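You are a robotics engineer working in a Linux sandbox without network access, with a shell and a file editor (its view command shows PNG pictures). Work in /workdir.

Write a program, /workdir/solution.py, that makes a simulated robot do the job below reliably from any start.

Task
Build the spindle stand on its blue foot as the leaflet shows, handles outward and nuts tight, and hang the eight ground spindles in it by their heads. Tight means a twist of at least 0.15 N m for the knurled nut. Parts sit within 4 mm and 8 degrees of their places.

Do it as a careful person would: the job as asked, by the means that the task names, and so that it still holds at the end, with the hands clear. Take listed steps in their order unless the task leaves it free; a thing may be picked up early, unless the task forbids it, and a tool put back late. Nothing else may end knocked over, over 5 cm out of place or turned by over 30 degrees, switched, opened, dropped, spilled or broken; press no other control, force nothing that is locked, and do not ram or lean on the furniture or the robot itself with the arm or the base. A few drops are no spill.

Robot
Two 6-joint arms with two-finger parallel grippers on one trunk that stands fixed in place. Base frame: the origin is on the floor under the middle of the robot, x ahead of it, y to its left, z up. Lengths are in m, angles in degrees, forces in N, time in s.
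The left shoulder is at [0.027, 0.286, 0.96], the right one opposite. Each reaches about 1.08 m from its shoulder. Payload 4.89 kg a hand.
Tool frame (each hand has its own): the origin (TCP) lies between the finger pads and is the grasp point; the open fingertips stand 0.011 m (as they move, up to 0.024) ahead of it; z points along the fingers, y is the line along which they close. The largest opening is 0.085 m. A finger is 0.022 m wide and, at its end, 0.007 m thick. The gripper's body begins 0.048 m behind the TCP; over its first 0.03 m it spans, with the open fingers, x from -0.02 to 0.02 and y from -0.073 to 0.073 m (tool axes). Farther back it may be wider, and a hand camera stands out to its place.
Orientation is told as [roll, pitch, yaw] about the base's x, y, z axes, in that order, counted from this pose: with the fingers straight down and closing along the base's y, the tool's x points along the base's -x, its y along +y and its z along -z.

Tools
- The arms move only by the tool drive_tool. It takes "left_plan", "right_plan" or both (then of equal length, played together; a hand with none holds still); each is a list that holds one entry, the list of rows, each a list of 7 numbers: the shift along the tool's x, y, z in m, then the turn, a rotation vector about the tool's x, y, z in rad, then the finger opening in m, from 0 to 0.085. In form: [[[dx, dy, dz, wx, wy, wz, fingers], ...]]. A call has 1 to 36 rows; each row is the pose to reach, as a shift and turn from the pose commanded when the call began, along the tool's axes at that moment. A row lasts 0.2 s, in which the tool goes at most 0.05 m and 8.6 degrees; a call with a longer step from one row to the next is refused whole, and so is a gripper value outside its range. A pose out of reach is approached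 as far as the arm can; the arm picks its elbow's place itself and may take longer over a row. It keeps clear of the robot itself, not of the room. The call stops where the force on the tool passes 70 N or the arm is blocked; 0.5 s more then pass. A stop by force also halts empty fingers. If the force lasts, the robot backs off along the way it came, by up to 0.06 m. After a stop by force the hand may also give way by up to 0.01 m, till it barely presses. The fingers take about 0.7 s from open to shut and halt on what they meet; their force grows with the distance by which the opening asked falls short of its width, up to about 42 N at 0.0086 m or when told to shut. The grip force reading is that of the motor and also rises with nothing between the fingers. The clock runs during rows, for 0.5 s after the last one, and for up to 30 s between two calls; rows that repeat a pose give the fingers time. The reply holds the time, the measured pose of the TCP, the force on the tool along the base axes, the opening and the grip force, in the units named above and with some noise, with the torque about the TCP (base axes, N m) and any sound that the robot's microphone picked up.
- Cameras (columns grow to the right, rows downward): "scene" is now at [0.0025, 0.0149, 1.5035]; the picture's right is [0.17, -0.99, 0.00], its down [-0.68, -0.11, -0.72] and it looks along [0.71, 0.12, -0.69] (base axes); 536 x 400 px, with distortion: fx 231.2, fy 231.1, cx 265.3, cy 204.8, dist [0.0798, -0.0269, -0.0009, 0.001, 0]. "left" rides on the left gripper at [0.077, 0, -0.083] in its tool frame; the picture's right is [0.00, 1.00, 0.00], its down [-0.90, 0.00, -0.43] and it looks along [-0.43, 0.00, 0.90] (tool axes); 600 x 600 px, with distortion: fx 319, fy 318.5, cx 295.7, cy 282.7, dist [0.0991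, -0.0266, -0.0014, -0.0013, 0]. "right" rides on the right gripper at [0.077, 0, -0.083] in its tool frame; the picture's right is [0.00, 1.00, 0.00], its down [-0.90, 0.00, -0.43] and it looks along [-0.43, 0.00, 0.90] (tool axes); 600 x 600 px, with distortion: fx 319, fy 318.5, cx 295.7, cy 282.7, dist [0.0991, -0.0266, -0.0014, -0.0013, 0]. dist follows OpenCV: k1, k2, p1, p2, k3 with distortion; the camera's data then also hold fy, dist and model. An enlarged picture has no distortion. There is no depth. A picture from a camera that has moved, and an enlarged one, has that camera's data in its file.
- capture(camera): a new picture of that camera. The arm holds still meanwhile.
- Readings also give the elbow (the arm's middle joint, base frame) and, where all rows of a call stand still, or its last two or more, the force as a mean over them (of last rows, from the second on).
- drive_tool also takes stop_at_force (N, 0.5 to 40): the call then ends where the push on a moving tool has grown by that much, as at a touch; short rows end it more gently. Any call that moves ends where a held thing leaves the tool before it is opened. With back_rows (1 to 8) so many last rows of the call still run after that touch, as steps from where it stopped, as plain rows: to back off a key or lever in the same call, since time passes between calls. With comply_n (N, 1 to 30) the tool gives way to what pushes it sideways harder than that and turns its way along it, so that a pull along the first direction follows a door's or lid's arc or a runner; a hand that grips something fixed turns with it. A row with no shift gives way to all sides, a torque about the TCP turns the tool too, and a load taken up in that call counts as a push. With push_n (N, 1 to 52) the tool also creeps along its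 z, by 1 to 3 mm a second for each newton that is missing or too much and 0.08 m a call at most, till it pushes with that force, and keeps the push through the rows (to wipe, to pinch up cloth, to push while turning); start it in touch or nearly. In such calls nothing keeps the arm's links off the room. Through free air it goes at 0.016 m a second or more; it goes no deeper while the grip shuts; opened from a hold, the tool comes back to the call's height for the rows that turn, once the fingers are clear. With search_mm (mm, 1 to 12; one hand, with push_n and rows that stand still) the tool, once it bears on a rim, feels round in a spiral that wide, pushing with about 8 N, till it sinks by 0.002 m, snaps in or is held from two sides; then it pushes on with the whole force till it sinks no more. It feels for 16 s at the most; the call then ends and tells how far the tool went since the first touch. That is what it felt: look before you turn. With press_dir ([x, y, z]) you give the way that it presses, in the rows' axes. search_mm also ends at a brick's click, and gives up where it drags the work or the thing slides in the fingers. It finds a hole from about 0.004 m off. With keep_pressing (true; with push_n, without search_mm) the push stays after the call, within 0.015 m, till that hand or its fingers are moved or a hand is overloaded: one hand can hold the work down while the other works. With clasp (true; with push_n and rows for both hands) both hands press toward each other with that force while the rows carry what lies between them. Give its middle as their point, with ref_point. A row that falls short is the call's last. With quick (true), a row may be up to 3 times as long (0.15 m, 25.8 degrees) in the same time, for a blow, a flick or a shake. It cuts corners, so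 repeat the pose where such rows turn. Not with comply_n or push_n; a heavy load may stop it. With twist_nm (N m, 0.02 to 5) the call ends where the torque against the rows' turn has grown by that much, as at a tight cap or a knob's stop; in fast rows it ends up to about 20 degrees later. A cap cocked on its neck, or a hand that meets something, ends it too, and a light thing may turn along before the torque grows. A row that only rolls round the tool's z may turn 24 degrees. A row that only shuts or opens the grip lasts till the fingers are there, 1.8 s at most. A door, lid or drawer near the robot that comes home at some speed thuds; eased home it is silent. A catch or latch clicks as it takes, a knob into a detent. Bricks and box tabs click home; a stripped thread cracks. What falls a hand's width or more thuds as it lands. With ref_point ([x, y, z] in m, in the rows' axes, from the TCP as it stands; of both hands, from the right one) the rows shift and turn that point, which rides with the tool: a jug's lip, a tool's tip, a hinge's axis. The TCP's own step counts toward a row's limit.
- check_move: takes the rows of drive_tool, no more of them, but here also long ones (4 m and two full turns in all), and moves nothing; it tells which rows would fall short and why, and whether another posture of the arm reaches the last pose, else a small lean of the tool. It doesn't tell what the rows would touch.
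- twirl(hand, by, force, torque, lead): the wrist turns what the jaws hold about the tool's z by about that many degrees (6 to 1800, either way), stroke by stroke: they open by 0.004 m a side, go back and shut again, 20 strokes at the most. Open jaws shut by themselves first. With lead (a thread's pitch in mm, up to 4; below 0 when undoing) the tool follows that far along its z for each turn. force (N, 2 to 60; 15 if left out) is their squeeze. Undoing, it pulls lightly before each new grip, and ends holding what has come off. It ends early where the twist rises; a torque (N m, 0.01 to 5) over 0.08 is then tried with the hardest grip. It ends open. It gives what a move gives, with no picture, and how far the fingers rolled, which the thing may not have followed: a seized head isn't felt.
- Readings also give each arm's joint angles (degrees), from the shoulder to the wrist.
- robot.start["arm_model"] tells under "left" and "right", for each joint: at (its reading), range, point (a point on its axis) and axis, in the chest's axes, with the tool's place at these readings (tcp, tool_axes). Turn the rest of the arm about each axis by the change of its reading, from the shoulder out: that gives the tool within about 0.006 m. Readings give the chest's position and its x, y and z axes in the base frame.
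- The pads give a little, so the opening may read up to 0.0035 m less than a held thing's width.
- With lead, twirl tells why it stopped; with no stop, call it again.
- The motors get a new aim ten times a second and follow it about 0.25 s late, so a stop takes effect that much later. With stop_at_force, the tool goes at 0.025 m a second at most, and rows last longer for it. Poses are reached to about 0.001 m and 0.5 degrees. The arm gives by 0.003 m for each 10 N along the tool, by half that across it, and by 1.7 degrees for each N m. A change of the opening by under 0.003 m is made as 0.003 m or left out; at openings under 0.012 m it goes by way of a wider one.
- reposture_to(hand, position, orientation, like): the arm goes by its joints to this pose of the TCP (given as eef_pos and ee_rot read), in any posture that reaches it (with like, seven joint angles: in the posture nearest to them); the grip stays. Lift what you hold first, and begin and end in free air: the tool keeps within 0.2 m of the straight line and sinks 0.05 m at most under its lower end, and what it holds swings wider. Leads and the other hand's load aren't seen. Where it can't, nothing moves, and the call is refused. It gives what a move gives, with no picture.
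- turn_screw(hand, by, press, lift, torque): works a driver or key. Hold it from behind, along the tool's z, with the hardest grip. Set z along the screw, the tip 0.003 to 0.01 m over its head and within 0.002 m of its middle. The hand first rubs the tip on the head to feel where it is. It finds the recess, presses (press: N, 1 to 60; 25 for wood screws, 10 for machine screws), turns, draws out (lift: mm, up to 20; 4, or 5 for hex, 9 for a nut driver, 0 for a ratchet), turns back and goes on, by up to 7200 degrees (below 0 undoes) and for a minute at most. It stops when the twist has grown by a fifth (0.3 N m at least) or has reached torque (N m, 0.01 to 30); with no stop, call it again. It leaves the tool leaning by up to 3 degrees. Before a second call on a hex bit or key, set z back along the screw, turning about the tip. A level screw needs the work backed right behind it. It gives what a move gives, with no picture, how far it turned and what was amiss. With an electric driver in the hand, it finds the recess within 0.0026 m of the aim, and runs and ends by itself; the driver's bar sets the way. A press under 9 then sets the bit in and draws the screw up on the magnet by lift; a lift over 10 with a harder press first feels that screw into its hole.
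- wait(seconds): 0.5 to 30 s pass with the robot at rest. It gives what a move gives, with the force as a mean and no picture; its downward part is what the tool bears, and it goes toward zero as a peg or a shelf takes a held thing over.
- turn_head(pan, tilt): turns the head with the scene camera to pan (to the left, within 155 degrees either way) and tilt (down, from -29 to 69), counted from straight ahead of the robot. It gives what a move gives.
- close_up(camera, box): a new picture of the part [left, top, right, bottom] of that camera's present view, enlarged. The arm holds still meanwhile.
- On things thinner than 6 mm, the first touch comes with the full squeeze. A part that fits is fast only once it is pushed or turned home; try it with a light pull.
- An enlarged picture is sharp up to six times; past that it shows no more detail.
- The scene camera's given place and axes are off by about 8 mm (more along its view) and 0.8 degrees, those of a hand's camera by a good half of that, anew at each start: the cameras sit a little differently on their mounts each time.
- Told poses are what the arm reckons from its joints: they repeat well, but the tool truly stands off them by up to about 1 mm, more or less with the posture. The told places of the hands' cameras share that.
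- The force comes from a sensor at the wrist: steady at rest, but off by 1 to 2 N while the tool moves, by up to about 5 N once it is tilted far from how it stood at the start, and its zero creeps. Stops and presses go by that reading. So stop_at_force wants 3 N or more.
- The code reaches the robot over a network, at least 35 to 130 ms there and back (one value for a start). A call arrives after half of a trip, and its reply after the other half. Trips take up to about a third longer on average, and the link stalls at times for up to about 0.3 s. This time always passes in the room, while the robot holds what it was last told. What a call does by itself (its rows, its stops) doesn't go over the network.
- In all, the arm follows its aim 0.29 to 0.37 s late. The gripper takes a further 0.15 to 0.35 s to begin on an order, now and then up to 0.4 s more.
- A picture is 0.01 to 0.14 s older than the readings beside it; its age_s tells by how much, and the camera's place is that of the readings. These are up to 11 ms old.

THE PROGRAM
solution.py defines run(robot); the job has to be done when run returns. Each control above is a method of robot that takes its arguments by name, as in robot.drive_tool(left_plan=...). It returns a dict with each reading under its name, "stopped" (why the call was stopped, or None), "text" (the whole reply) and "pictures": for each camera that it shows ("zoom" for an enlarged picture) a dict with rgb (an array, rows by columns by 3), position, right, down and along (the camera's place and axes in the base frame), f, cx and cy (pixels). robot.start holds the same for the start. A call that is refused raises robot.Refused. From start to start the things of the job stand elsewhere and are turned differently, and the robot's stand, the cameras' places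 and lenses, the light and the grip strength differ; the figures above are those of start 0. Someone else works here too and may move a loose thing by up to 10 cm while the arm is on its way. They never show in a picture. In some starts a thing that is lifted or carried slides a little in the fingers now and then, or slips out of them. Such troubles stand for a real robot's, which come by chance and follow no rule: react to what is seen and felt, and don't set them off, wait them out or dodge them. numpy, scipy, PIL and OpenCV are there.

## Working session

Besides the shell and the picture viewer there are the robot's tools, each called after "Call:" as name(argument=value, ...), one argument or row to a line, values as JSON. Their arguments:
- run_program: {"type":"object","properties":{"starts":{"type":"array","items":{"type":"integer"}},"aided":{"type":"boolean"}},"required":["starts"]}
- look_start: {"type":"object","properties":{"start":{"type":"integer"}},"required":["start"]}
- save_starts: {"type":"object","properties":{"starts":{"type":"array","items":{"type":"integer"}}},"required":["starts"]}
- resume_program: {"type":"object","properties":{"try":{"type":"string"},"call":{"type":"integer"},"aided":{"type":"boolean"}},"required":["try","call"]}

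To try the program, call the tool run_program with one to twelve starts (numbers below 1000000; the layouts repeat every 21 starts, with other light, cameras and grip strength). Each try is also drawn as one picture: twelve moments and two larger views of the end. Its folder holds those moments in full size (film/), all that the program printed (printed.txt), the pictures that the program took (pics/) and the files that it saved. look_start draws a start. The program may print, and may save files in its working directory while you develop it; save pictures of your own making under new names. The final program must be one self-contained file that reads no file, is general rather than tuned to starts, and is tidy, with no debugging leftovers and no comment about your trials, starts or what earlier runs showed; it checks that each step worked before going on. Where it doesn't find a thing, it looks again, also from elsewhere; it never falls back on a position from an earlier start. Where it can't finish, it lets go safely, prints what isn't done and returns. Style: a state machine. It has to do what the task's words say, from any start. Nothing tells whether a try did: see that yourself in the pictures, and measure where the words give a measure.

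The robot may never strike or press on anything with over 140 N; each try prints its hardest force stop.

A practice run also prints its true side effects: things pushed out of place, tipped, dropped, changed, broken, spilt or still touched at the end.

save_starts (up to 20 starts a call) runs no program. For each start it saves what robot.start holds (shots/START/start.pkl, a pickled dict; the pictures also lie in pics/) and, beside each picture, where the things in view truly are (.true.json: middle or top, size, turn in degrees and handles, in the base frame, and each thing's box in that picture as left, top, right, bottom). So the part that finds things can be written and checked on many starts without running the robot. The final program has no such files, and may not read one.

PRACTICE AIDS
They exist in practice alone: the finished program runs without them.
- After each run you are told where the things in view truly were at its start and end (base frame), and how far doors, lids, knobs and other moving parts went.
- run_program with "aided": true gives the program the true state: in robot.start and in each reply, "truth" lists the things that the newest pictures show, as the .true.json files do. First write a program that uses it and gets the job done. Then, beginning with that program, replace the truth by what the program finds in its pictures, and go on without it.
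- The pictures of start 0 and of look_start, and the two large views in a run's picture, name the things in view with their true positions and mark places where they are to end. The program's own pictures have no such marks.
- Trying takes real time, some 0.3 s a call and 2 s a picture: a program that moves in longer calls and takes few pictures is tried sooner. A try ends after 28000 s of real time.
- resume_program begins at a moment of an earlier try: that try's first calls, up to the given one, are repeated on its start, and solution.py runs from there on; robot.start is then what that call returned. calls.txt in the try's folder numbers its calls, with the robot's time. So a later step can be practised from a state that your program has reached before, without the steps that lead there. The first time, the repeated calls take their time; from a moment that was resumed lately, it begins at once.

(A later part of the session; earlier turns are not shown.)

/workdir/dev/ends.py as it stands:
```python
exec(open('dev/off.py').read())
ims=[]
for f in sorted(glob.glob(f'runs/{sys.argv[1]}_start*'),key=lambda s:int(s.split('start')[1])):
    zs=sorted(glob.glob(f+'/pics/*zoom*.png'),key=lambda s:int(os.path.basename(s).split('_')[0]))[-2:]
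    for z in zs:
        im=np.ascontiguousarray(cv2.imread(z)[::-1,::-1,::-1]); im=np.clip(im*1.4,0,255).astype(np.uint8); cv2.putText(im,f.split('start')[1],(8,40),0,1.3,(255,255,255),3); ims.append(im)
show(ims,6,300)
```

Call:
run_program(
  starts=[452,453,454,455,456,457,458,459,460,461,462,463],
)

```text
start 452: the program ran to its end; ended at 2176 s after 952 calls; force stops 0; side effects: none; picture: runs/063_start452/film.png
truly, at the start (base frame, m): stand foot middle [0.83, 0.255, 0.757], turned -22.0 degrees; hole plate middle [0.891, 0.575, 0.775], turned -93.0 degrees; lifting handle middle [0.728, 0.707, 0.754], turned 10.0 degrees; lifting handle middle [0.736, 0.557, 0.754], turned -33.0 degrees; stand leg middle [0.765, 0.06, 0.83], turned -90.0 degrees; stand leg middle [0.765, 0.0, 0.83], turned -90.0 degrees; stand leg middle [0.765, -0.06, 0.83], turned -90.0 degrees; stand leg middle [0.765, -0.12, 0.83], turned -90.0 degrees; ground spindle middle [0.885, 0.082, 0.772], turned -90.0 degrees; ground spindle middle [0.885, 0.05, 0.772], turned -90.0 degrees; ground spindle middle [0.885, 0.018, 0.772], turned -90.0 degrees; ground spindle middle [0.885, -0.014, 0.772], turned -90.0 degrees; ground spindle middle [0.885, -0.046, 0.772], turned -90.0 degrees; ground spindle middle [0.885, -0.078, 0.772], turned -90.0 degrees; ground spindle middle [0.885, -0.11, 0.772], turned -90.0 degrees; ground spindle middle [0.885, -0.142, 0.772], turned -90.0 degrees
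truly, at the end (base frame, m): stand foot middle [0.77, 0.274, 0.757], turned -90.0 degrees; hole plate middle [0.769, 0.274, 0.877], turned -90.0 degrees; lifting handle middle [0.77, 0.163, 0.884], turned -90.0 degrees; lifting handle middle [0.769, 0.385, 0.884], turned 90.0 degrees; stand leg middle [0.819, 0.369, 0.824], turned -1.0 degrees; stand leg middle [0.82, 0.179, 0.824], turned -1.0 degrees; stand leg middle [0.719, 0.368, 0.824], turned -1.0 degrees; stand leg middle [0.72, 0.179, 0.824], turned -90.0 degrees; ground spindle middle [0.791, 0.328, 0.836], turned 12.0 degrees; ground spindle middle [0.791, 0.292, 0.836], turned 11.0 degrees; ground spindle middle [0.791, 0.256, 0.836], turned 9.0 degrees; ground spindle middle [0.792, 0.22, 0.836], turned 7.0 degrees; ground spindle middle [0.747, 0.328, 0.836], turned -5.0 degrees; ground spindle middle [0.748, 0.293, 0.836], turned -2.0 degrees; ground spindle middle [0.748, 0.256, 0.836], turned -3.0 degrees; ground spindle middle [0.747, 0.22, 0.836], turned -8.0 degrees
SEAT_PLATE: the left arm was stopped: stopped in row 5 (left hand): the held thing left the tool; the commanded pose is now the measured one

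start 453: the program ran to its end; ended at 1996 s after 807 calls; force stops 0; side effects: none; picture: runs/063_start453/film.png
truly, at the start (base frame, m): stand foot middle [0.711, 0.136, 0.757], turned 14.0 degrees; hole plate middle [0.804, 0.453, 0.775], turned -86.0 degrees; lifting handle middle [0.594, 0.546, 0.754], turned 14.0 degrees; lifting handle middle [0.658, 0.401, 0.754], turned 136.0 degrees; stand leg middle [0.651, -0.092, 0.83], turned -80.0 degrees; stand leg middle [0.661, -0.151, 0.83], turned -80.0 degrees; stand leg middle [0.671, -0.21, 0.83], turned -80.0 degrees; stand leg middle [0.681, -0.269, 0.83], turned -80.0 degrees; ground spindle middle [0.766, -0.05, 0.772], turned -80.0 degrees; ground spindle middle [0.771, -0.081, 0.772], turned -80.0 degrees; ground spindle middle [0.777, -0.113, 0.772], turned -80.0 degrees; ground spindle middle [0.782, -0.145, 0.772], turned -80.0 degrees; ground spindle middle [0.787, -0.176, 0.772], turned -80.0 degrees; ground spindle middle [0.793, -0.208, 0.772], turned -80.0 degrees; ground spindle middle [0.798, -0.239, 0.772], turned -80.0 degrees; ground spindle middle [0.803, -0.271, 0.772], turned -80.0 degrees
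truly, at the end (base frame, m): stand foot middle [0.662, 0.134, 0.757], turned 90.0 degrees; hole plate middle [0.662, 0.134, 0.877], turned -90.0 degrees; lifting handle middle [0.662, 0.244, 0.884], turned 90.0 degrees; lifting handle middle [0.662, 0.023, 0.884], turned -90.0 degrees; stand leg middle [0.712, 0.229, 0.824], turned -1.0 degrees; stand leg middle [0.712, 0.039, 0.824], turned -1.0 degrees; stand leg middle [0.612, 0.229, 0.824], turned -1.0 degrees; stand leg middle [0.613, 0.039, 0.824], turned -92.0 degrees; ground spindle middle [0.684, 0.188, 0.836], turned 3.0 degrees; ground spindle middle [0.684, 0.151, 0.836], turned -1.0 degrees; ground spindle middle [0.684, 0.116, 0.836], turned 0.0 degrees; ground spindle middle [0.684, 0.079, 0.836], turned 0.0 degrees; ground spindle middle [0.64, 0.187, 0.836], turned -2.0 degrees; ground spindle middle [0.641, 0.152, 0.836], turned -1.0 degrees; ground spindle middle [0.64, 0.115, 0.836], turned -1.0 degrees; ground spindle middle [0.64, 0.08, 0.836], turned -1.0 degrees
PLACE_FOOT: the foot did not get all the way: stopped in row 20 (left hand): the held thing left the tool; the commanded pose is now the measured one
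TURN_NUT: the nut is no longer where it was

start 454: the program ran to its end; ended at 2261 s after 1008 calls; force stops 0; side effects: none; picture: runs/063_start454/film.png
truly, at the start (base frame, m): stand foot middle [0.838, 0.186, 0.757], turned -176.0 degrees; hole plate middle [0.926, 0.584, 0.775], turned -92.0 degrees; lifting handle middle [0.694, 0.574, 0.754], turned 166.0 degrees; lifting handle middle [0.807, 0.477, 0.754], turned 10.0 degrees; stand leg middle [0.765, 0.01, 0.83], turned -90.0 degrees; stand leg middle [0.765, -0.05, 0.83], turned -90.0 degrees; stand leg middle [0.765, -0.11, 0.83], turned -90.0 degrees; stand leg middle [0.765, -0.17, 0.83], turned -90.0 degrees; ground spindle middle [0.885, 0.032, 0.772], turned -90.0 degrees; ground spindle middle [0.885, 0.0, 0.772], turned -90.0 degrees; ground spindle middle [0.885, -0.032, 0.772], turned -90.0 degrees; ground spindle middle [0.885, -0.064, 0.772], turned -90.0 degrees; ground spindle middle [0.885, -0.096, 0.772], turned -90.0 degrees; ground spindle middle [0.885, -0.128, 0.772], turned -90.0 degrees; ground spindle middle [0.885, -0.16, 0.772], turned -90.0 degrees; ground spindle middle [0.885, -0.192, 0.772], turned -90.0 degrees
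truly, at the end (base frame, m): stand foot middle [0.761, 0.251, 0.757], turned -90.0 degrees; hole plate middle [0.76, 0.252, 0.877], turned -90.0 degrees; lifting handle middle [0.76, 0.141, 0.884], turned -90.0 degrees; lifting handle middle [0.762, 0.362, 0.884], turned 90.0 degrees; stand leg middle [0.811, 0.346, 0.824], turned -1.0 degrees; stand leg middle [0.711, 0.346, 0.824], turned -1.0 degrees; stand leg middle [0.71, 0.157, 0.824], turned -92.0 degrees; ground spindle middle [0.783, 0.306, 0.836], turned 11.0 degrees; ground spindle middle [0.782, 0.269, 0.836], turned 11.0 degrees; ground spindle middle [0.783, 0.233, 0.836], turned 11.0 degrees; ground spindle middle [0.782, 0.197, 0.836], turned 11.0 degrees; ground spindle middle [0.738, 0.306, 0.836], turned 10.0 degrees; ground spindle middle [0.738, 0.269, 0.836], turned 11.0 degrees; ground spindle middle [0.739, 0.234, 0.836], turned 11.0 degrees; ground spindle middle [0.739, 0.197, 0.836], turned 11.0 degrees; knurled nut middle [0.811, 0.346, 0.897], turned -128.0 degrees
SEAT_HANDLE: the left arm was stopped: stopped in row 3 (left hand): the held thing left the tool; the commanded pose is now the measured one
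TURN_NUT: the right arm was stopped: stopped in row 6 (right hand): the held thing left the tool; the commanded pose is now the measured one

start 455: the program ran to its end; ended at 1925 s after 798 calls; force stops 0; side effects: none; picture: runs/063_start455/film.png
truly, at the start (base frame, m): stand foot middle [0.743, 0.229, 0.757], turned -84.0 degrees; hole plate middle [0.9, 0.576, 0.775], turned -85.0 degrees; lifting handle middle [0.723, 0.653, 0.754], turned 51.0 degrees; lifting handle middle [0.811, 0.493, 0.754], turned 172.0 degrees; stand leg middle [0.708, 0.023, 0.83], turned -96.0 degrees; stand leg middle [0.702, -0.037, 0.83], turned -96.0 degrees; stand leg middle [0.696, -0.097, 0.83], turned -96.0 degrees; stand leg middle [0.69, -0.156, 0.83], turned -96.0 degrees; ground spindle middle [0.829, 0.032, 0.772], turned -96.0 degrees; ground spindle middle [0.826, 0.001, 0.772], turned -96.0 degrees; ground spindle middle [0.823, -0.031, 0.772], turned -96.0 degrees; ground spindle middle [0.82, -0.063, 0.772], turned -96.0 degrees; ground spindle middle [0.816, -0.095, 0.772], turned -96.0 degrees; ground spindle middle [0.813, -0.127, 0.772], turned -96.0 degrees; ground spindle middle [0.81, -0.159, 0.772], turned -96.0 degrees; ground spindle middle [0.807, -0.19, 0.772], turned -96.0 degrees
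truly, at the end (base frame, m): stand foot middle [0.709, 0.247, 0.757], turned -82.0 degrees; hole plate middle [0.709, 0.247, 0.877], turned -82.0 degrees; lifting handle middle [0.724, 0.138, 0.884], turned -82.0 degrees; lifting handle middle [0.693, 0.357, 0.884], turned 98.0 degrees; stand leg middle [0.745, 0.348, 0.824], turned 7.0 degrees; stand leg middle [0.647, 0.334, 0.824], turned 8.0 degrees; stand leg middle [0.672, 0.146, 0.824], turned -84.0 degrees; ground spindle middle [0.723, 0.303, 0.836], turned -3.0 degrees; ground spindle middle [0.729, 0.268, 0.836], turned -5.0 degrees; ground spindle middle [0.733, 0.232, 0.836], turned -2.0 degrees; ground spindle middle [0.738, 0.198, 0.836], turned 2.0 degrees; ground spindle middle [0.68, 0.298, 0.836], turned 2.0 degrees; ground spindle middle [0.685, 0.262, 0.836], turned 5.0 degrees; ground spindle middle [0.69, 0.227, 0.836], turned -3.0 degrees; ground spindle middle [0.695, 0.192, 0.836], turned 3.0 degrees; knurled nut middle [0.745, 0.348, 0.897], turned -117.0 degrees

start 456: the program ran to its end; ended at 2031 s after 820 calls; force stops 0; side effects: none; picture: runs/063_start456/film.png
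truly, at the start (base frame, m): stand foot middle [0.715, 0.264, 0.757], turned 109.0 degrees; hole plate middle [0.886, 0.594, 0.775], turned -86.0 degrees; lifting handle middle [0.735, 0.697, 0.754], turned -59.0 degrees; lifting handle middle [0.719, 0.509, 0.754], turned 169.0 degrees; stand leg middle [0.726, 0.047, 0.83], turned -92.0 degrees; stand leg middle [0.724, -0.013, 0.83], turned -92.0 degrees; stand leg middle [0.722, -0.073, 0.83], turned -92.0 degrees; stand leg middle [0.72, -0.133, 0.83], turned -92.0 degrees; ground spindle middle [0.847, 0.065, 0.772], turned -92.0 degrees; ground spindle middle [0.845, 0.033, 0.772], turned -92.0 degrees; ground spindle middle [0.844, 0.001, 0.772], turned -92.0 degrees; ground spindle middle [0.843, -0.031, 0.772], turned -92.0 degrees; ground spindle middle [0.842, -0.063, 0.772], turned -92.0 degrees; ground spindle middle [0.841, -0.095, 0.772], turned -92.0 degrees; ground spindle middle [0.84, -0.127, 0.772], turned -92.0 degrees; ground spindle middle [0.839, -0.159, 0.772], turned -92.0 degrees
truly, at the end (base frame, m): stand foot middle [0.743, 0.27, 0.757], turned 97.0 degrees; hole plate middle [0.743, 0.27, 0.877], turned -83.0 degrees; lifting handle middle [0.758, 0.161, 0.884], turned -82.0 degrees; lifting handle middle [0.729, 0.38, 0.884], turned 98.0 degrees; stand leg middle [0.78, 0.371, 0.824], turned 6.0 degrees; stand leg middle [0.682, 0.358, 0.824], turned 6.0 degrees; stand leg middle [0.706, 0.169, 0.824], turned -84.0 degrees; ground spindle middle [0.759, 0.326, 0.836], turned 6.0 degrees; ground spindle middle [0.764, 0.291, 0.836], turned 17.0 degrees; ground spindle middle [0.768, 0.255, 0.836], turned 15.0 degrees; ground spindle middle [0.773, 0.22, 0.836], turned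 10.0 degrees; ground spindle middle [0.715, 0.321, 0.836], turned 12.0 degrees; ground spindle middle [0.72, 0.286, 0.836], turned 12.0 degrees; ground spindle middle [0.725, 0.249, 0.836], turned 16.0 degrees; ground spindle middle [0.729, 0.214, 0.836], turned 4.0 degrees; knurled nut middle [0.78, 0.371, 0.897], turned -9.0 degrees

start 457: the program ran to its end; ended at 1958 s after 808 calls; force stops 0; side effects: none; picture: runs/063_start457/film.png
truly, at the start (base frame, m): stand foot middle [0.816, 0.163, 0.757], turned -87.0 degrees; hole plate middle [0.905, 0.515, 0.775], turned -79.0 degrees; lifting handle middle [0.751, 0.615, 0.754], turned 132.0 degrees; lifting handle middle [0.814, 0.407, 0.754], turned -154.0 degrees; stand leg middle [0.788, -0.038, 0.83], turned -96.0 degrees; stand leg middle [0.783, -0.098, 0.83], turned -96.0 degrees; stand leg middle [0.777, -0.158, 0.83], turned -96.0 degrees; stand leg middle [0.771, -0.217, 0.83], turned -96.0 degrees; ground spindle middle [0.91, -0.028, 0.772], turned -96.0 degrees; ground spindle middle [0.907, -0.06, 0.772], turned -96.0 degrees; ground spindle middle [0.904, -0.092, 0.772], turned -96.0 degrees; ground spindle middle [0.901, -0.124, 0.772], turned -96.0 degrees; ground spindle middle [0.897, -0.156, 0.772], turned -96.0 degrees; ground spindle middle [0.894, -0.188, 0.772], turned -96.0 degrees; ground spindle middle [0.891, -0.219, 0.772], turned -96.0 degrees; ground spindle middle [0.888, -0.251, 0.772], turned -96.0 degrees
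truly, at the end (base frame, m): stand foot middle [0.743, 0.184, 0.757], turned -90.0 degrees; hole plate middle [0.742, 0.184, 0.877], turned -90.0 degrees; lifting handle middle [0.742, 0.073, 0.884], turned -90.0 degrees; lifting handle middle [0.742, 0.295, 0.884], turned 90.0 degrees; stand leg middle [0.793, 0.279, 0.824], turned -1.0 degrees; stand leg middle [0.692, 0.279, 0.824], turned -1.0 degrees; stand leg middle [0.693, 0.089, 0.824], turned -91.0 degrees; ground spindle middle [0.764, 0.237, 0.836], turned 5.0 degrees; ground spindle middle [0.765, 0.202, 0.836], turned 2.0 degrees; ground spindle middle [0.765, 0.166, 0.836], turned 2.0 degrees; ground spindle middle [0.765, 0.129, 0.836], turned 3.0 degrees; ground spindle middle [0.721, 0.238, 0.836], turned 2.0 degrees; ground spindle middle [0.721, 0.202, 0.836], turned 2.0 degrees; ground spindle middle [0.721, 0.166, 0.836], turned -6.0 degrees; ground spindle middle [0.721, 0.13, 0.836], turned -2.0 degrees; knurled nut middle [0.793, 0.279, 0.897], turned 12.0 degrees

start 458: the program ran to its end; ended at 1965 s after 823 calls; force stops 0; side effects: none; picture: runs/063_start458/film.png
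truly, at the start (base frame, m): stand foot middle [0.69, 0.083, 0.757], turned 167.0 degrees; hole plate middle [0.803, 0.461, 0.775], turned -98.0 degrees; lifting handle middle [0.674, 0.535, 0.754], turned 171.0 degrees; lifting handle middle [0.654, 0.344, 0.754], turned 166.0 degrees; stand leg middle [0.676, -0.099, 0.83], turned -88.0 degrees; stand leg middle [0.678, -0.159, 0.83], turned -88.0 degrees; stand leg middle [0.681, -0.219, 0.83], turned -88.0 degrees; stand leg middle [0.683, -0.279, 0.83], turned -88.0 degrees; ground spindle middle [0.795, -0.072, 0.772], turned -88.0 degrees; ground spindle middle [0.796, -0.104, 0.772], turned -88.0 degrees; ground spindle middle [0.797, -0.136, 0.772], turned -88.0 degrees; ground spindle middle [0.799, -0.168, 0.772], turned -88.0 degrees; ground spindle middle [0.8, -0.2, 0.772], turned -88.0 degrees; ground spindle middle [0.801, -0.232, 0.772], turned -88.0 degrees; ground spindle middle [0.803, -0.264, 0.772], turned -88.0 degrees; ground spindle middle [0.804, -0.296, 0.772], turned -88.0 degrees
truly, at the end (base frame, m): stand foot middle [0.682, 0.116, 0.757], turned 90.0 degrees; hole plate middle [0.683, 0.115, 0.877], turned -90.0 degrees; lifting handle middle [0.682, 0.005, 0.884], turned -90.0 degrees; lifting handle middle [0.682, 0.226, 0.884], turned 90.0 degrees; stand leg middle [0.732, 0.211, 0.824], turned -1.0 degrees; stand leg middle [0.732, 0.02, 0.824], turned -1.0 degrees; stand leg middle [0.633, 0.211, 0.824], turned -1.0 degrees; stand leg middle [0.633, 0.021, 0.824], turned -91.0 degrees; ground spindle middle [0.705, 0.169, 0.836], turned 1.0 degrees; ground spindle middle [0.705, 0.133, 0.836], turned 4.0 degrees; ground spindle middle [0.705, 0.097, 0.836], turned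 6.0 degrees; ground spindle middle [0.704, 0.061, 0.836], turned 3.0 degrees; ground spindle middle [0.661, 0.169, 0.836], turned 0.0 degrees; ground spindle middle [0.66, 0.133, 0.836], turned 1.0 degrees; ground spindle middle [0.661, 0.098, 0.836], turned 1.0 degrees; ground spindle middle [0.661, 0.062, 0.836], turned 0.0 degrees

start 459: the program ran to its end; ended at 2027 s after 822 calls; force stops 0; side effects: none; picture: runs/063_start459/film.png
truly, at the start (base frame, m): stand foot middle [0.848, 0.126, 0.757], turned 87.0 degrees; hole plate middle [0.884, 0.431, 0.775], turned -86.0 degrees; lifting handle middle [0.76, 0.561, 0.754], turned 3.0 degrees; lifting handle middle [0.764, 0.416, 0.754], turned 129.0 degrees; stand leg middle [0.761, -0.078, 0.83], turned -87.0 degrees; stand leg middle [0.764, -0.138, 0.83], turned -87.0 degrees; stand leg middle [0.767, -0.198, 0.83], turned -87.0 degrees; stand leg middle [0.77, -0.258, 0.83], turned -87.0 degrees; ground spindle middle [0.88, -0.05, 0.772], turned -87.0 degrees; ground spindle middle [0.882, -0.082, 0.772], turned -87.0 degrees; ground spindle middle [0.883, -0.114, 0.772], turned -87.0 degrees; ground spindle middle [0.885, -0.146, 0.772], turned -87.0 degrees; ground spindle middle [0.886, -0.178, 0.772], turned -87.0 degrees; ground spindle middle [0.888, -0.21, 0.772], turned -87.0 degrees; ground spindle middle [0.889, -0.242, 0.772], turned -87.0 degrees; ground spindle middle [0.89, -0.274, 0.772], turned -87.0 degrees
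truly, at the end (base frame, m): stand foot middle [0.747, 0.132, 0.757], turned 91.0 degrees; hole plate middle [0.747, 0.131, 0.877], turned -89.0 degrees; lifting handle middle [0.746, 0.242, 0.884], turned 91.0 degrees; lifting handle middle [0.749, 0.021, 0.884], turned -89.0 degrees; stand leg middle [0.796, 0.227, 0.824], turned 0.0 degrees; stand leg middle [0.798, 0.037, 0.824], turned 1.0 degrees; stand leg middle [0.696, 0.226, 0.824], turned -1.0 degrees; stand leg middle [0.698, 0.036, 0.824], turned -91.0 degrees; ground spindle middle [0.769, 0.185, 0.836], turned 12.0 degrees; ground spindle middle [0.769, 0.149, 0.836], turned 12.0 degrees; ground spindle middle [0.77, 0.114, 0.836], turned 11.0 degrees; ground spindle middle [0.77, 0.077, 0.836], turned 8.0 degrees; ground spindle middle [0.725, 0.186, 0.836], turned 9.0 degrees; ground spindle middle [0.726, 0.15, 0.836], turned 4.0 degrees; ground spindle middle [0.726, 0.113, 0.836], turned 11.0 degrees; ground spindle middle [0.726, 0.077, 0.836], turned 9.0 degrees

start 460: the program ran to its end; ended at 1992 s after 847 calls; force stops 0; side effects: none; picture: runs/063_start460/film.png
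truly, at the start (base frame, m): stand foot middle [0.83, 0.175, 0.757], turned 9.0 degrees; hole plate middle [0.964, 0.551, 0.775], turned -86.0 degrees; lifting handle middle [0.803, 0.599, 0.754], turned -81.0 degrees; lifting handle middle [0.867, 0.447, 0.754], turned 5.0 degrees; stand leg middle [0.793, -0.048, 0.83], turned -90.0 degrees; stand leg middle [0.793, -0.108, 0.83], turned -90.0 degrees; stand leg middle [0.792, -0.168, 0.83], turned -90.0 degrees; stand leg middle [0.792, -0.228, 0.83], turned -90.0 degrees; ground spindle middle [0.913, -0.026, 0.772], turned -90.0 degrees; ground spindle middle [0.913, -0.058, 0.772], turned -90.0 degrees; ground spindle middle [0.913, -0.09, 0.772], turned -90.0 degrees; ground spindle middle [0.913, -0.122, 0.772], turned -90.0 degrees; ground spindle middle [0.912, -0.154, 0.772], turned -90.0 degrees; ground spindle middle [0.912, -0.186, 0.772], turned -90.0 degrees; ground spindle middle [0.912, -0.218, 0.772], turned -90.0 degrees; ground spindle middle [0.912, -0.25, 0.772], turned -90.0 degrees
truly, at the end (base frame, m): stand foot middle [0.74, 0.191, 0.757], turned 90.0 degrees; hole plate middle [0.74, 0.191, 0.877], turned -90.0 degrees; lifting handle middle [0.74, 0.302, 0.884], turned 91.0 degrees; lifting handle middle [0.74, 0.081, 0.884], turned -90.0 degrees; stand leg middle [0.79, 0.286, 0.824], turned -1.0 degrees; stand leg middle [0.69, 0.286, 0.824], turned -1.0 degrees; stand leg middle [0.69, 0.096, 0.824], turned -91.0 degrees; ground spindle middle [0.762, 0.245, 0.836], turned -2.0 degrees; ground spindle middle [0.762, 0.21, 0.836], turned -3.0 degrees; ground spindle middle [0.762, 0.174, 0.836], turned -7.0 degrees; ground spindle middle [0.762, 0.136, 0.836], turned -1.0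 degrees; ground spindle middle [0.718, 0.246, 0.836], turned -3.0 degrees; ground spindle middle [0.718, 0.209, 0.836], turned -4.0 degrees; ground spindle middle [0.718, 0.174, 0.836], turned -3.0 degrees; ground spindle middle [0.718, 0.137, 0.836], turned -3.0 degrees; knurled nut middle [0.79, 0.286, 0.897], turned 30.0 degrees

start 461: the program ran to its end; ended at 1950 s after 827 calls; force stops 0; side effects: none; picture: runs/063_start461/film.png
truly, at the start (base frame, m): stand foot middle [0.753, 0.111, 0.757], turned -151.0 degrees; hole plate middle [0.835, 0.467, 0.775], turned -84.0 degrees; lifting handle middle [0.676, 0.521, 0.754], turned -118.0 degrees; lifting handle middle [0.7, 0.354, 0.754], turned -41.0 degrees; stand leg middle [0.723, -0.09, 0.83], turned -88.0 degrees; stand leg middle [0.725, -0.15, 0.83], turned -88.0 degrees; stand leg middle [0.727, -0.21, 0.83], turned -88.0 degrees; stand leg middle [0.729, -0.27, 0.83], turned -88.0 degrees; ground spindle middle [0.842, -0.064, 0.772], turned -88.0 degrees; ground spindle middle [0.843, -0.096, 0.772], turned -88.0 degrees; ground spindle middle [0.844, -0.128, 0.772], turned -88.0 degrees; ground spindle middle [0.845, -0.16, 0.772], turned -88.0 degrees; ground spindle middle [0.846, -0.192, 0.772], turned -88.0 degrees; ground spindle middle [0.848, -0.224, 0.772], turned -88.0 degrees; ground spindle middle [0.849, -0.256, 0.772], turned -88.0 degrees; ground spindle middle [0.85, -0.288, 0.772], turned -88.0 degrees
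truly, at the end (base frame, m): stand foot middle [0.724, 0.142, 0.757], turned -90.0 degrees; hole plate middle [0.724, 0.141, 0.877], turned -90.0 degrees; lifting handle middle [0.725, 0.252, 0.884], turned 90.0 degrees; lifting handle middle [0.723, 0.031, 0.884], turned -90.0 degrees; stand leg middle [0.774, 0.236, 0.824], turned -1.0 degrees; stand leg middle [0.773, 0.046, 0.824], turned -2.0 degrees; stand leg middle [0.675, 0.237, 0.824], turned -1.0 degrees; stand leg middle [0.674, 0.047, 0.824], turned -92.0 degrees; ground spindle middle [0.747, 0.194, 0.836], turned 9.0 degrees; ground spindle middle [0.746, 0.159, 0.836], turned 3.0 degrees; ground spindle middle [0.746, 0.123, 0.836], turned 10.0 degrees; ground spindle middle [0.745, 0.088, 0.836], turned 13.0 degrees; ground spindle middle [0.703, 0.195, 0.836], turned 7.0 degrees; ground spindle middle [0.702, 0.159, 0.836], turned 7.0 degrees; ground spindle middle [0.702, 0.123, 0.836], turned -5.0 degrees; ground spindle middle [0.702, 0.087, 0.836], turned -3.0 degrees
PLACE_FOOT: the foot is no longer where it was

start 462: the program ran to its end; ended at 1953 s after 817 calls; force stops 0; side effects: none; picture: runs/063_start462/film.png
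truly, at the start (base frame, m): stand foot middle [0.812, 0.118, 0.757], turned -110.0 degrees; hole plate middle [0.883, 0.45, 0.775], turned -84.0 degrees; lifting handle middle [0.703, 0.542, 0.754], turned -136.0 degrees; lifting handle middle [0.737, 0.363, 0.754], turned -84.0 degrees; stand leg middle [0.77, -0.094, 0.83], turned -89.0 degrees; stand leg middle [0.772, -0.154, 0.83], turned -89.0 degrees; stand leg middle [0.773, -0.214, 0.83], turned -89.0 degrees; stand leg middle [0.775, -0.274, 0.83], turned -89.0 degrees; ground spindle middle [0.89, -0.069, 0.772], turned -89.0 degrees; ground spindle middle [0.89, -0.101, 0.772], turned -89.0 degrees; ground spindle middle [0.891, -0.133, 0.772], turned -89.0 degrees; ground spindle middle [0.892, -0.165, 0.772], turned -89.0 degrees; ground spindle middle [0.893, -0.197, 0.772], turned -89.0 degrees; ground spindle middle [0.893, -0.229, 0.772], turned -89.0 degrees; ground spindle middle [0.894, -0.261, 0.772], turned -89.0 degrees; ground spindle middle [0.895, -0.293, 0.772], turned -89.0 degrees
truly, at the end (base frame, m): stand foot middle [0.743, 0.122, 0.757], turned -90.0 degrees; hole plate middle [0.744, 0.122, 0.877], turned -89.0 degrees; lifting handle middle [0.742, 0.233, 0.884], turned 90.0 degrees; lifting handle middle [0.745, 0.011, 0.884], turned -90.0 degrees; stand leg middle [0.793, 0.217, 0.824], turned -1.0 degrees; stand leg middle [0.794, 0.027, 0.824], turned -1.0 degrees; stand leg middle [0.692, 0.216, 0.824], turned -1.0 degrees; stand leg middle [0.694, 0.027, 0.824], turned -90.0 degrees; ground spindle middle [0.765, 0.176, 0.836], turned 3.0 degrees; ground spindle middle [0.766, 0.141, 0.836], turned 9.0 degrees; ground spindle middle [0.766, 0.104, 0.836], turned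 3.0 degrees; ground spindle middle [0.767, 0.068, 0.836], turned 0.0 degrees; ground spindle middle [0.721, 0.175, 0.836], turned 1.0 degrees; ground spindle middle [0.721, 0.14, 0.836], turned 1.0 degrees; ground spindle middle [0.723, 0.104, 0.836], turned 0.0 degrees; ground spindle middle [0.722, 0.068, 0.836], turned -1.0 degrees

start 463: the program ran to its end; ended at 2071 s after 897 calls; force stops 0; side effects: none; picture: runs/063_start463/film.png
truly, at the start (base frame, m): stand foot middle [0.782, 0.113, 0.757], turned 154.0 degrees; hole plate middle [0.846, 0.438, 0.775], turned -86.0 degrees; lifting handle middle [0.637, 0.563, 0.754], turned -140.0 degrees; lifting handle middle [0.714, 0.402, 0.754], turned -82.0 degrees; stand leg middle [0.715, -0.09, 0.83], turned -90.0 degrees; stand leg middle [0.715, -0.15, 0.83], turned -90.0 degrees; stand leg middle [0.715, -0.21, 0.83], turned -90.0 degrees; stand leg middle [0.715, -0.27, 0.83], turned -90.0 degrees; ground spindle middle [0.835, -0.068, 0.772], turned -90.0 degrees; ground spindle middle [0.835, -0.1, 0.772], turned -90.0 degrees; ground spindle middle [0.835, -0.132, 0.772], turned -90.0 degrees; ground spindle middle [0.835, -0.164, 0.772], turned -90.0 degrees; ground spindle middle [0.835, -0.196, 0.772], turned -90.0 degrees; ground spindle middle [0.835, -0.228, 0.772], turned -90.0 degrees; ground spindle middle [0.835, -0.26, 0.772], turned -90.0 degrees; ground spindle middle [0.835, -0.292, 0.772], turned -90.0 degrees
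truly, at the end (base frame, m): stand foot middle [0.723, 0.122, 0.757], turned 90.0 degrees; hole plate middle [0.724, 0.123, 0.877], turned -90.0 degrees; lifting handle middle [0.723, 0.233, 0.884], turned 90.0 degrees; lifting handle middle [0.724, 0.012, 0.884], turned -90.0 degrees; stand leg middle [0.773, 0.218, 0.824], turned -1.0 degrees; stand leg middle [0.774, 0.028, 0.824], turned -1.0 degrees; stand leg middle [0.673, 0.217, 0.824], turned -1.0 degrees; stand leg middle [0.674, 0.027, 0.824], turned -91.0 degrees; ground spindle middle [0.746, 0.177, 0.836], turned -2.0 degrees; ground spindle middle [0.747, 0.141, 0.836], turned 1.0 degrees; ground spindle middle [0.747, 0.104, 0.836], turned -2.0 degrees; ground spindle middle [0.746, 0.069, 0.836], turned -6.0 degrees; ground spindle middle [0.702, 0.177, 0.836], turned 1.0 degrees; ground spindle middle [0.702, 0.14, 0.836], turned -1.0 degrees; ground spindle middle [0.701, 0.105, 0.836], turned -3.0 degrees; ground spindle middle [0.703, 0.069, 0.836], turned 0.0 degrees
PLACE_FOOT: the foot is no longer where it was
FETCH_NUT: the left arm was stopped: stopped in row 7 (left hand): the held thing left the tool; the commanded pose is now the measured one
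```

```bash
cd /workdir && cmp solution.py final_063.py && echo same && python3 dev/ends.py 063 && ls -la pics/m.png && wc -l solution.py
```

```text
same
-rw-r--r-- 1 agent agent 3103286 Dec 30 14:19 pics/m.png
3255 solution.py
```

View /workdir/pics/m.png

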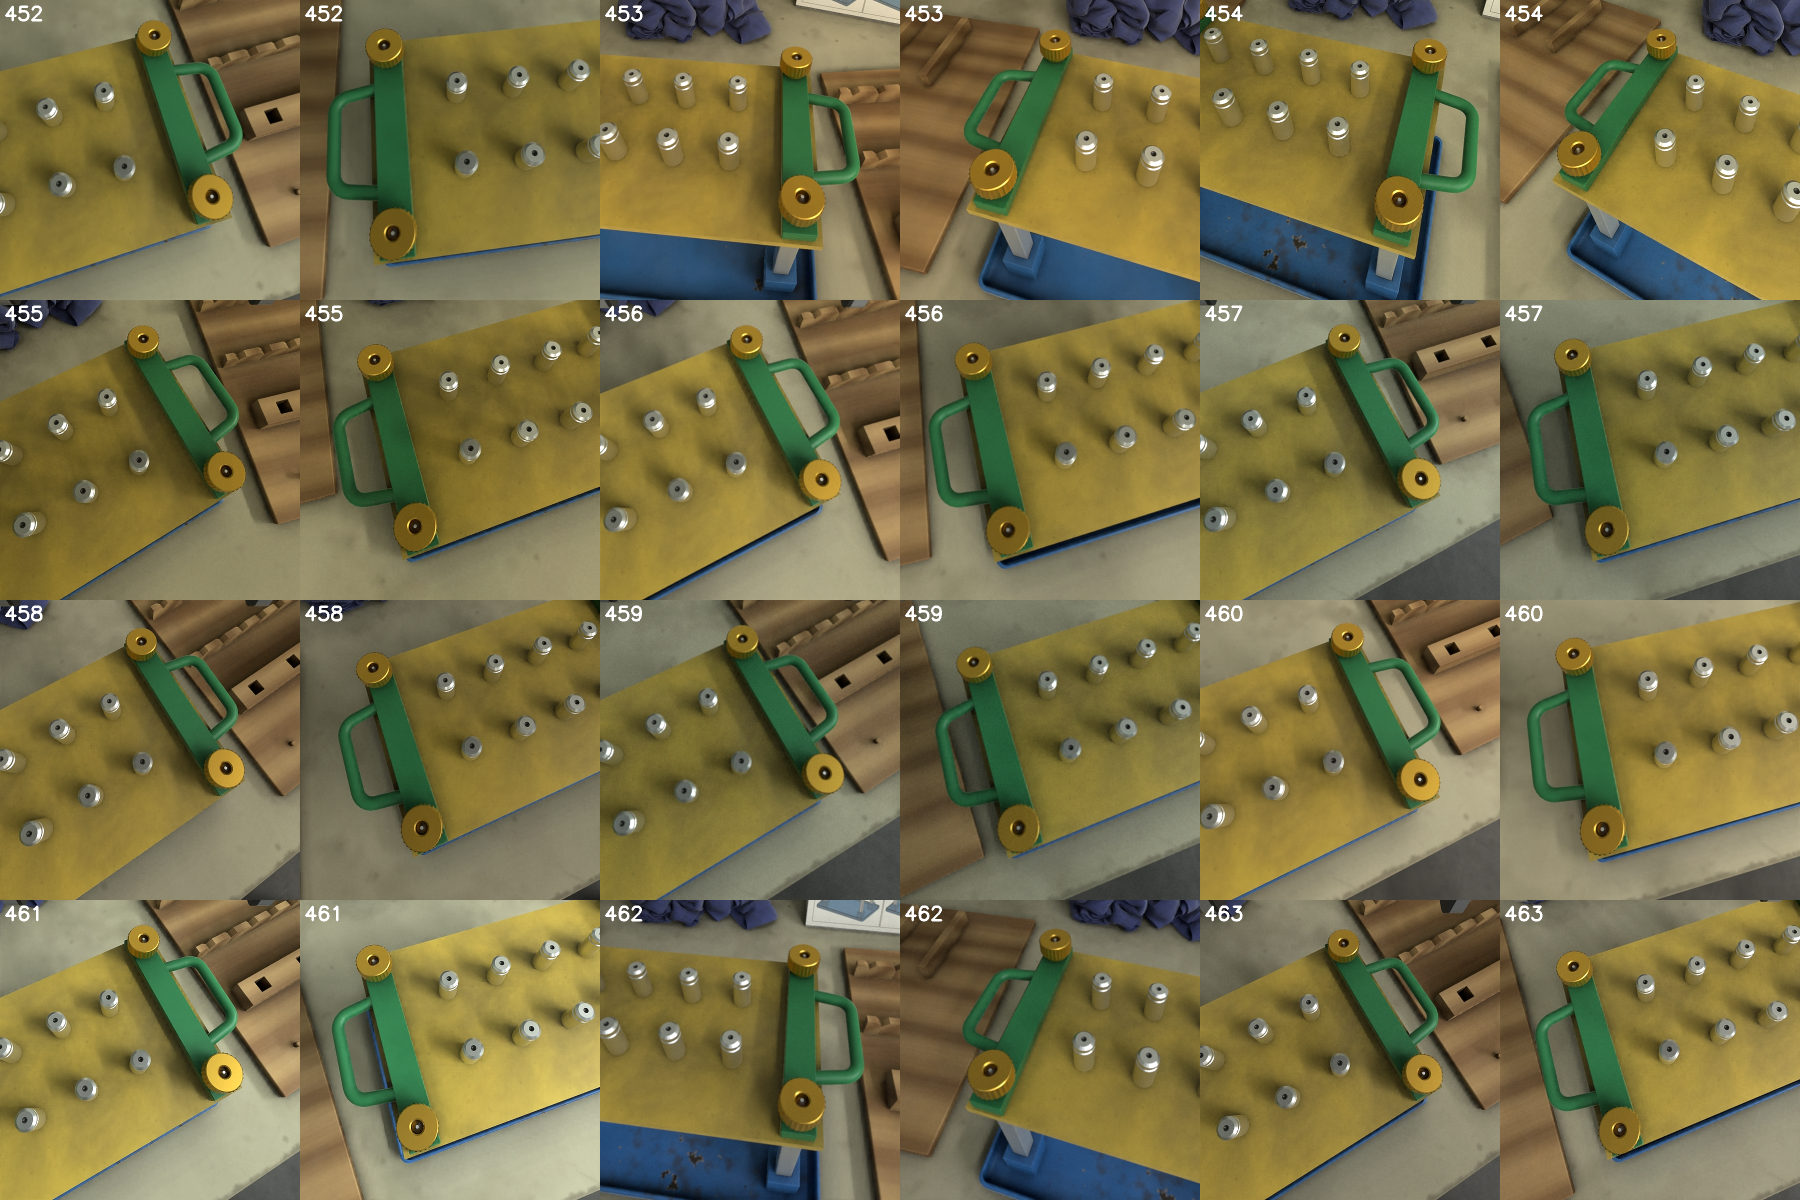

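```bash
cd /workdir && cat dev/ends.py && ls
```

```text
exec(open('dev/off.py').read())
ims=[]
for f in sorted(glob.glob(f'runs/{sys.argv[1]}_start*'),key=lambda s:int(s.split('start')[1])):
    zs=sorted(glob.glob(f+'/pics/*zoom*.png'),key=lambda s:int(os.path.basename(s).split('_')[0]))[-2:]
    for z in zs:
        im=np.ascontiguousarray(cv2.imread(z)[::-1,::-1,::-1]); im=np.clip(im*1.4,0,255).astype(np.uint8); cv2.putText(im,f.split('start')[1],(8,40),0,1.3,(255,255,255),3); ims.append(im)
show(ims,6,300)
__pycache__
dev
final.py
final_041.py
final_047.py
final_049.py
final_054.py
final_055.py
final_059.py
final_063.py
pics
runs
shots
solution.py
src
src_024
src_025
src_028
src_030
src_035
src_039
src_055
src_059
src_063
start0
tab.py
```

```bash
cd /workdir && python3 -m py_compile solution.py && grep -nEi "open\(|pickle|imwrite|imread|np\.load|np\.save|truth|debug|trial|start [0-9]|earlier run|sleep" solution.py | head -20; echo ---; grep -n "^import\|^from" solution.py; echo ---; grep -n "print(" solution.py; echo ---; sed -n 1,40p solution.py; echo ...; tail -90 solution.py
```

```text
382:        trial, score = pose.turned(third * angle).shifted(nearer * unit(views[0].pose.p - pose.p)), 0.0
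384:            edges = model.placed(trial)
391:            best = (score.max(), trial.shifted(shifts[score.argmax()]))
435:    trials = (ups[:, None] @ np.array([about(Z, yaw) for yaw in range(0, 360, 8)])).reshape(-1, 3, 3)
438:        reaches = np.max([trials @ corner @ planes[:, :3].T for corner in corners], axis=0)
440:        best = Pose(middles[misfits.argmin()], trials[misfits.argmin()])
442:        trials = (nudges[:, None] @ trials[np.argsort(misfits)[:8]]).reshape(-1, 3, 3)
1478:        trials = middles[:, None] + np.outer([-0.5, 0.5], way) * rod.length
1480:            scores = silhouette(maps, rod.marks, trials[:, 0], trials[:, 1])
1481:            ends = trials[np.argsort(-scores)[:6]].mean(0)
1482:            trials = ends + spread * chance.normal(size=(200, 2, 3))
1601:def ways_into_the_open(bench, things, pose):
1620:    tips, ways = box_corners(0.011, 0.007, fingertip_lead(0), fingertip_lead(0)), ways_into_the_open(bench, things, pose)
---
8:from copy import copy
9:from enum import Enum, auto
10:from itertools import islice, product
12:import cv2
13:import numpy as np
14:from scipy.ndimage import gaussian_filter1d
15:from scipy.spatial.distance import cdist
16:from scipy.spatial.transform import Rotation
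---
2981:                print(f"{self.state.name}: {setback}")
3243:        print("Not done:", ", ".join(f"{count} x {name}" for _, name, count in self.left_to_do() if count) or "the last check")
---
"""Builds the spindle stand on its blue foot and hangs the eight spindles in it.

A state machine (class Job) takes the leaflet's steps in order: foot, legs, plate,
handles, nuts, spindles.  Parts are found by colour and shape, and then measured by
fitting their edges in the pictures of the hand cameras, which calibrate themselves
on the foot first.  Lengths are in m, angles in degrees, unless said otherwise.
"""
from copy import copy
from enum import Enum, auto
from itertools import islice, product

import cv2
import numpy as np
from scipy.ndimage import gaussian_filter1d
from scipy.spatial.distance import cdist
from scipy.spatial.transform import Rotation

# ---------------------------------------------------------------- geometry

X, Y, Z = np.eye(3)
FINGERS_DOWN = np.diag([-1.0, 1.0, -1.0])


def unit(v):
    v = np.asarray(v, float)
    return v / (np.linalg.norm(v, axis=-1, keepdims=True) + 1e-12)


def norm(v):
    return float(np.linalg.norm(v))


def rotation(vector):
    """The matrix of a rotation vector (rad)."""
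    return cv2.Rodrigues(np.asarray(vector, float))[0]


def rotation_vector(matrix):
    return Rotation.from_matrix(matrix).as_rotvec()

...
        if spindle is None:
            raise Setback("a spindle was not found")
        self.held = fetch_lying_spindle(self.bench, spindle)
        if self.held is not None:
            return State.PASS_SPINDLE
        self.count_turning("spindle")
        move_rod(self.bench, SPINDLE, spindle)
        return State.FETCH_SPINDLE

    def pass_spindle(self):
        self.held = pass_spindle(self.bench, self.held)
        return State.HANG_SPINDLE

    def hang_spindle(self):
        hole = first_missing(range(len(HOLES)), self.bench.spindles_in)
        hang_spindle(self.bench, self.held, hole)
        self.bench.spindles_in.append(hole)
        return self.next_step()

    # -- checks, setbacks and the end

    def inspect(self):
        """Look the finished stand over."""
        review_stand(self.bench, self.bench.call_up(self.bench.left))
        if self.next_step() is not State.INSPECT:
            raise Setback("a part is not in its place")
        return State.FINISH

    def empty_hand(self, arm):
        """Lay down what a hand carries: a leg or a spindle where it can be taken again, else where it came from."""
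        bench, failed = self.bench, self.failures[-1]
        if arm.opening or arm.width < 0.003 or failed in (State.PLACE_FOOT, State.TIGHTEN_NUT):
            return
        if norm(arm.pose.p - arm.last_grasp.p) > 0.01:
            bench.clear(arm, keep_hold=True)
            rod = {State.SEAT_LEG: LEG, State.HANG_SPINDLE: SPINDLE}.get(failed)
            try:
                set_down(bench, arm, resting_pose(bench, arm, rod, self.held) if rod else arm.last_grasp)
            except Setback:
                bench.put_down(arm)

    def free_hands(self, carrier=None):
        """Raise both hands out of the work, an open one first and out of the way; only the carrier keeps its part."""
        first, second = sorted((self.bench.left, self.bench.right), key=lambda arm: arm.opening == 0)
        for arm in (first, second):
            if arm is not carrier:
                self.empty_hand(arm)
            self.bench.clear(arm, keep_hold=arm is carrier)
            if arm is first and second.opening == 0 and norm(first.pose.p - second.pose.p) < 0.35:
                self.bench.park(first)

    def recover(self):
        """Get the hands clear, look at the stand again, and go on from what is found."""
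        bench, failed, self.legs_found = self.bench, self.failures[-1], False
        side, width = CARRYING.get(failed, (None, 0.0))
        carrier = getattr(bench, side) if side and holds(getattr(bench, side), width) else None
        if self.failures.count(failed) % 2 == 0:
            carrier = None
        self.free_hands(carrier)
        if failed is State.SURVEY:
            return State.SURVEY
        if not self.right_calibrated:
            bench.call_up(bench.left)
            measure_foot(bench)
            return State.PLACE_FOOT
        if carrier is None:
            bench.call_up(bench.right)
            bench.find_rack()
            review_stand(bench, bench.call_up(bench.left))
            return self.next_step()
        if carrier is bench.left:
            bench.stand_aside(carrier)
            locate_stand(bench, bench.right)
            bench.park(bench.right)
        return failed

    def give_up(self):
        print("Not done:", ", ".join(f"{count} x {name}" for _, name, count in self.left_to_do() if count) or "the last check")
        self.free_hands()
        return State.FINISH

    def finish(self):
        for arm in (self.bench.left, self.bench.right):
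            self.bench.clear(arm)
            self.bench.park(arm)
        return State.END


def run(robot):
    Job(Bench(robot)).run()
```

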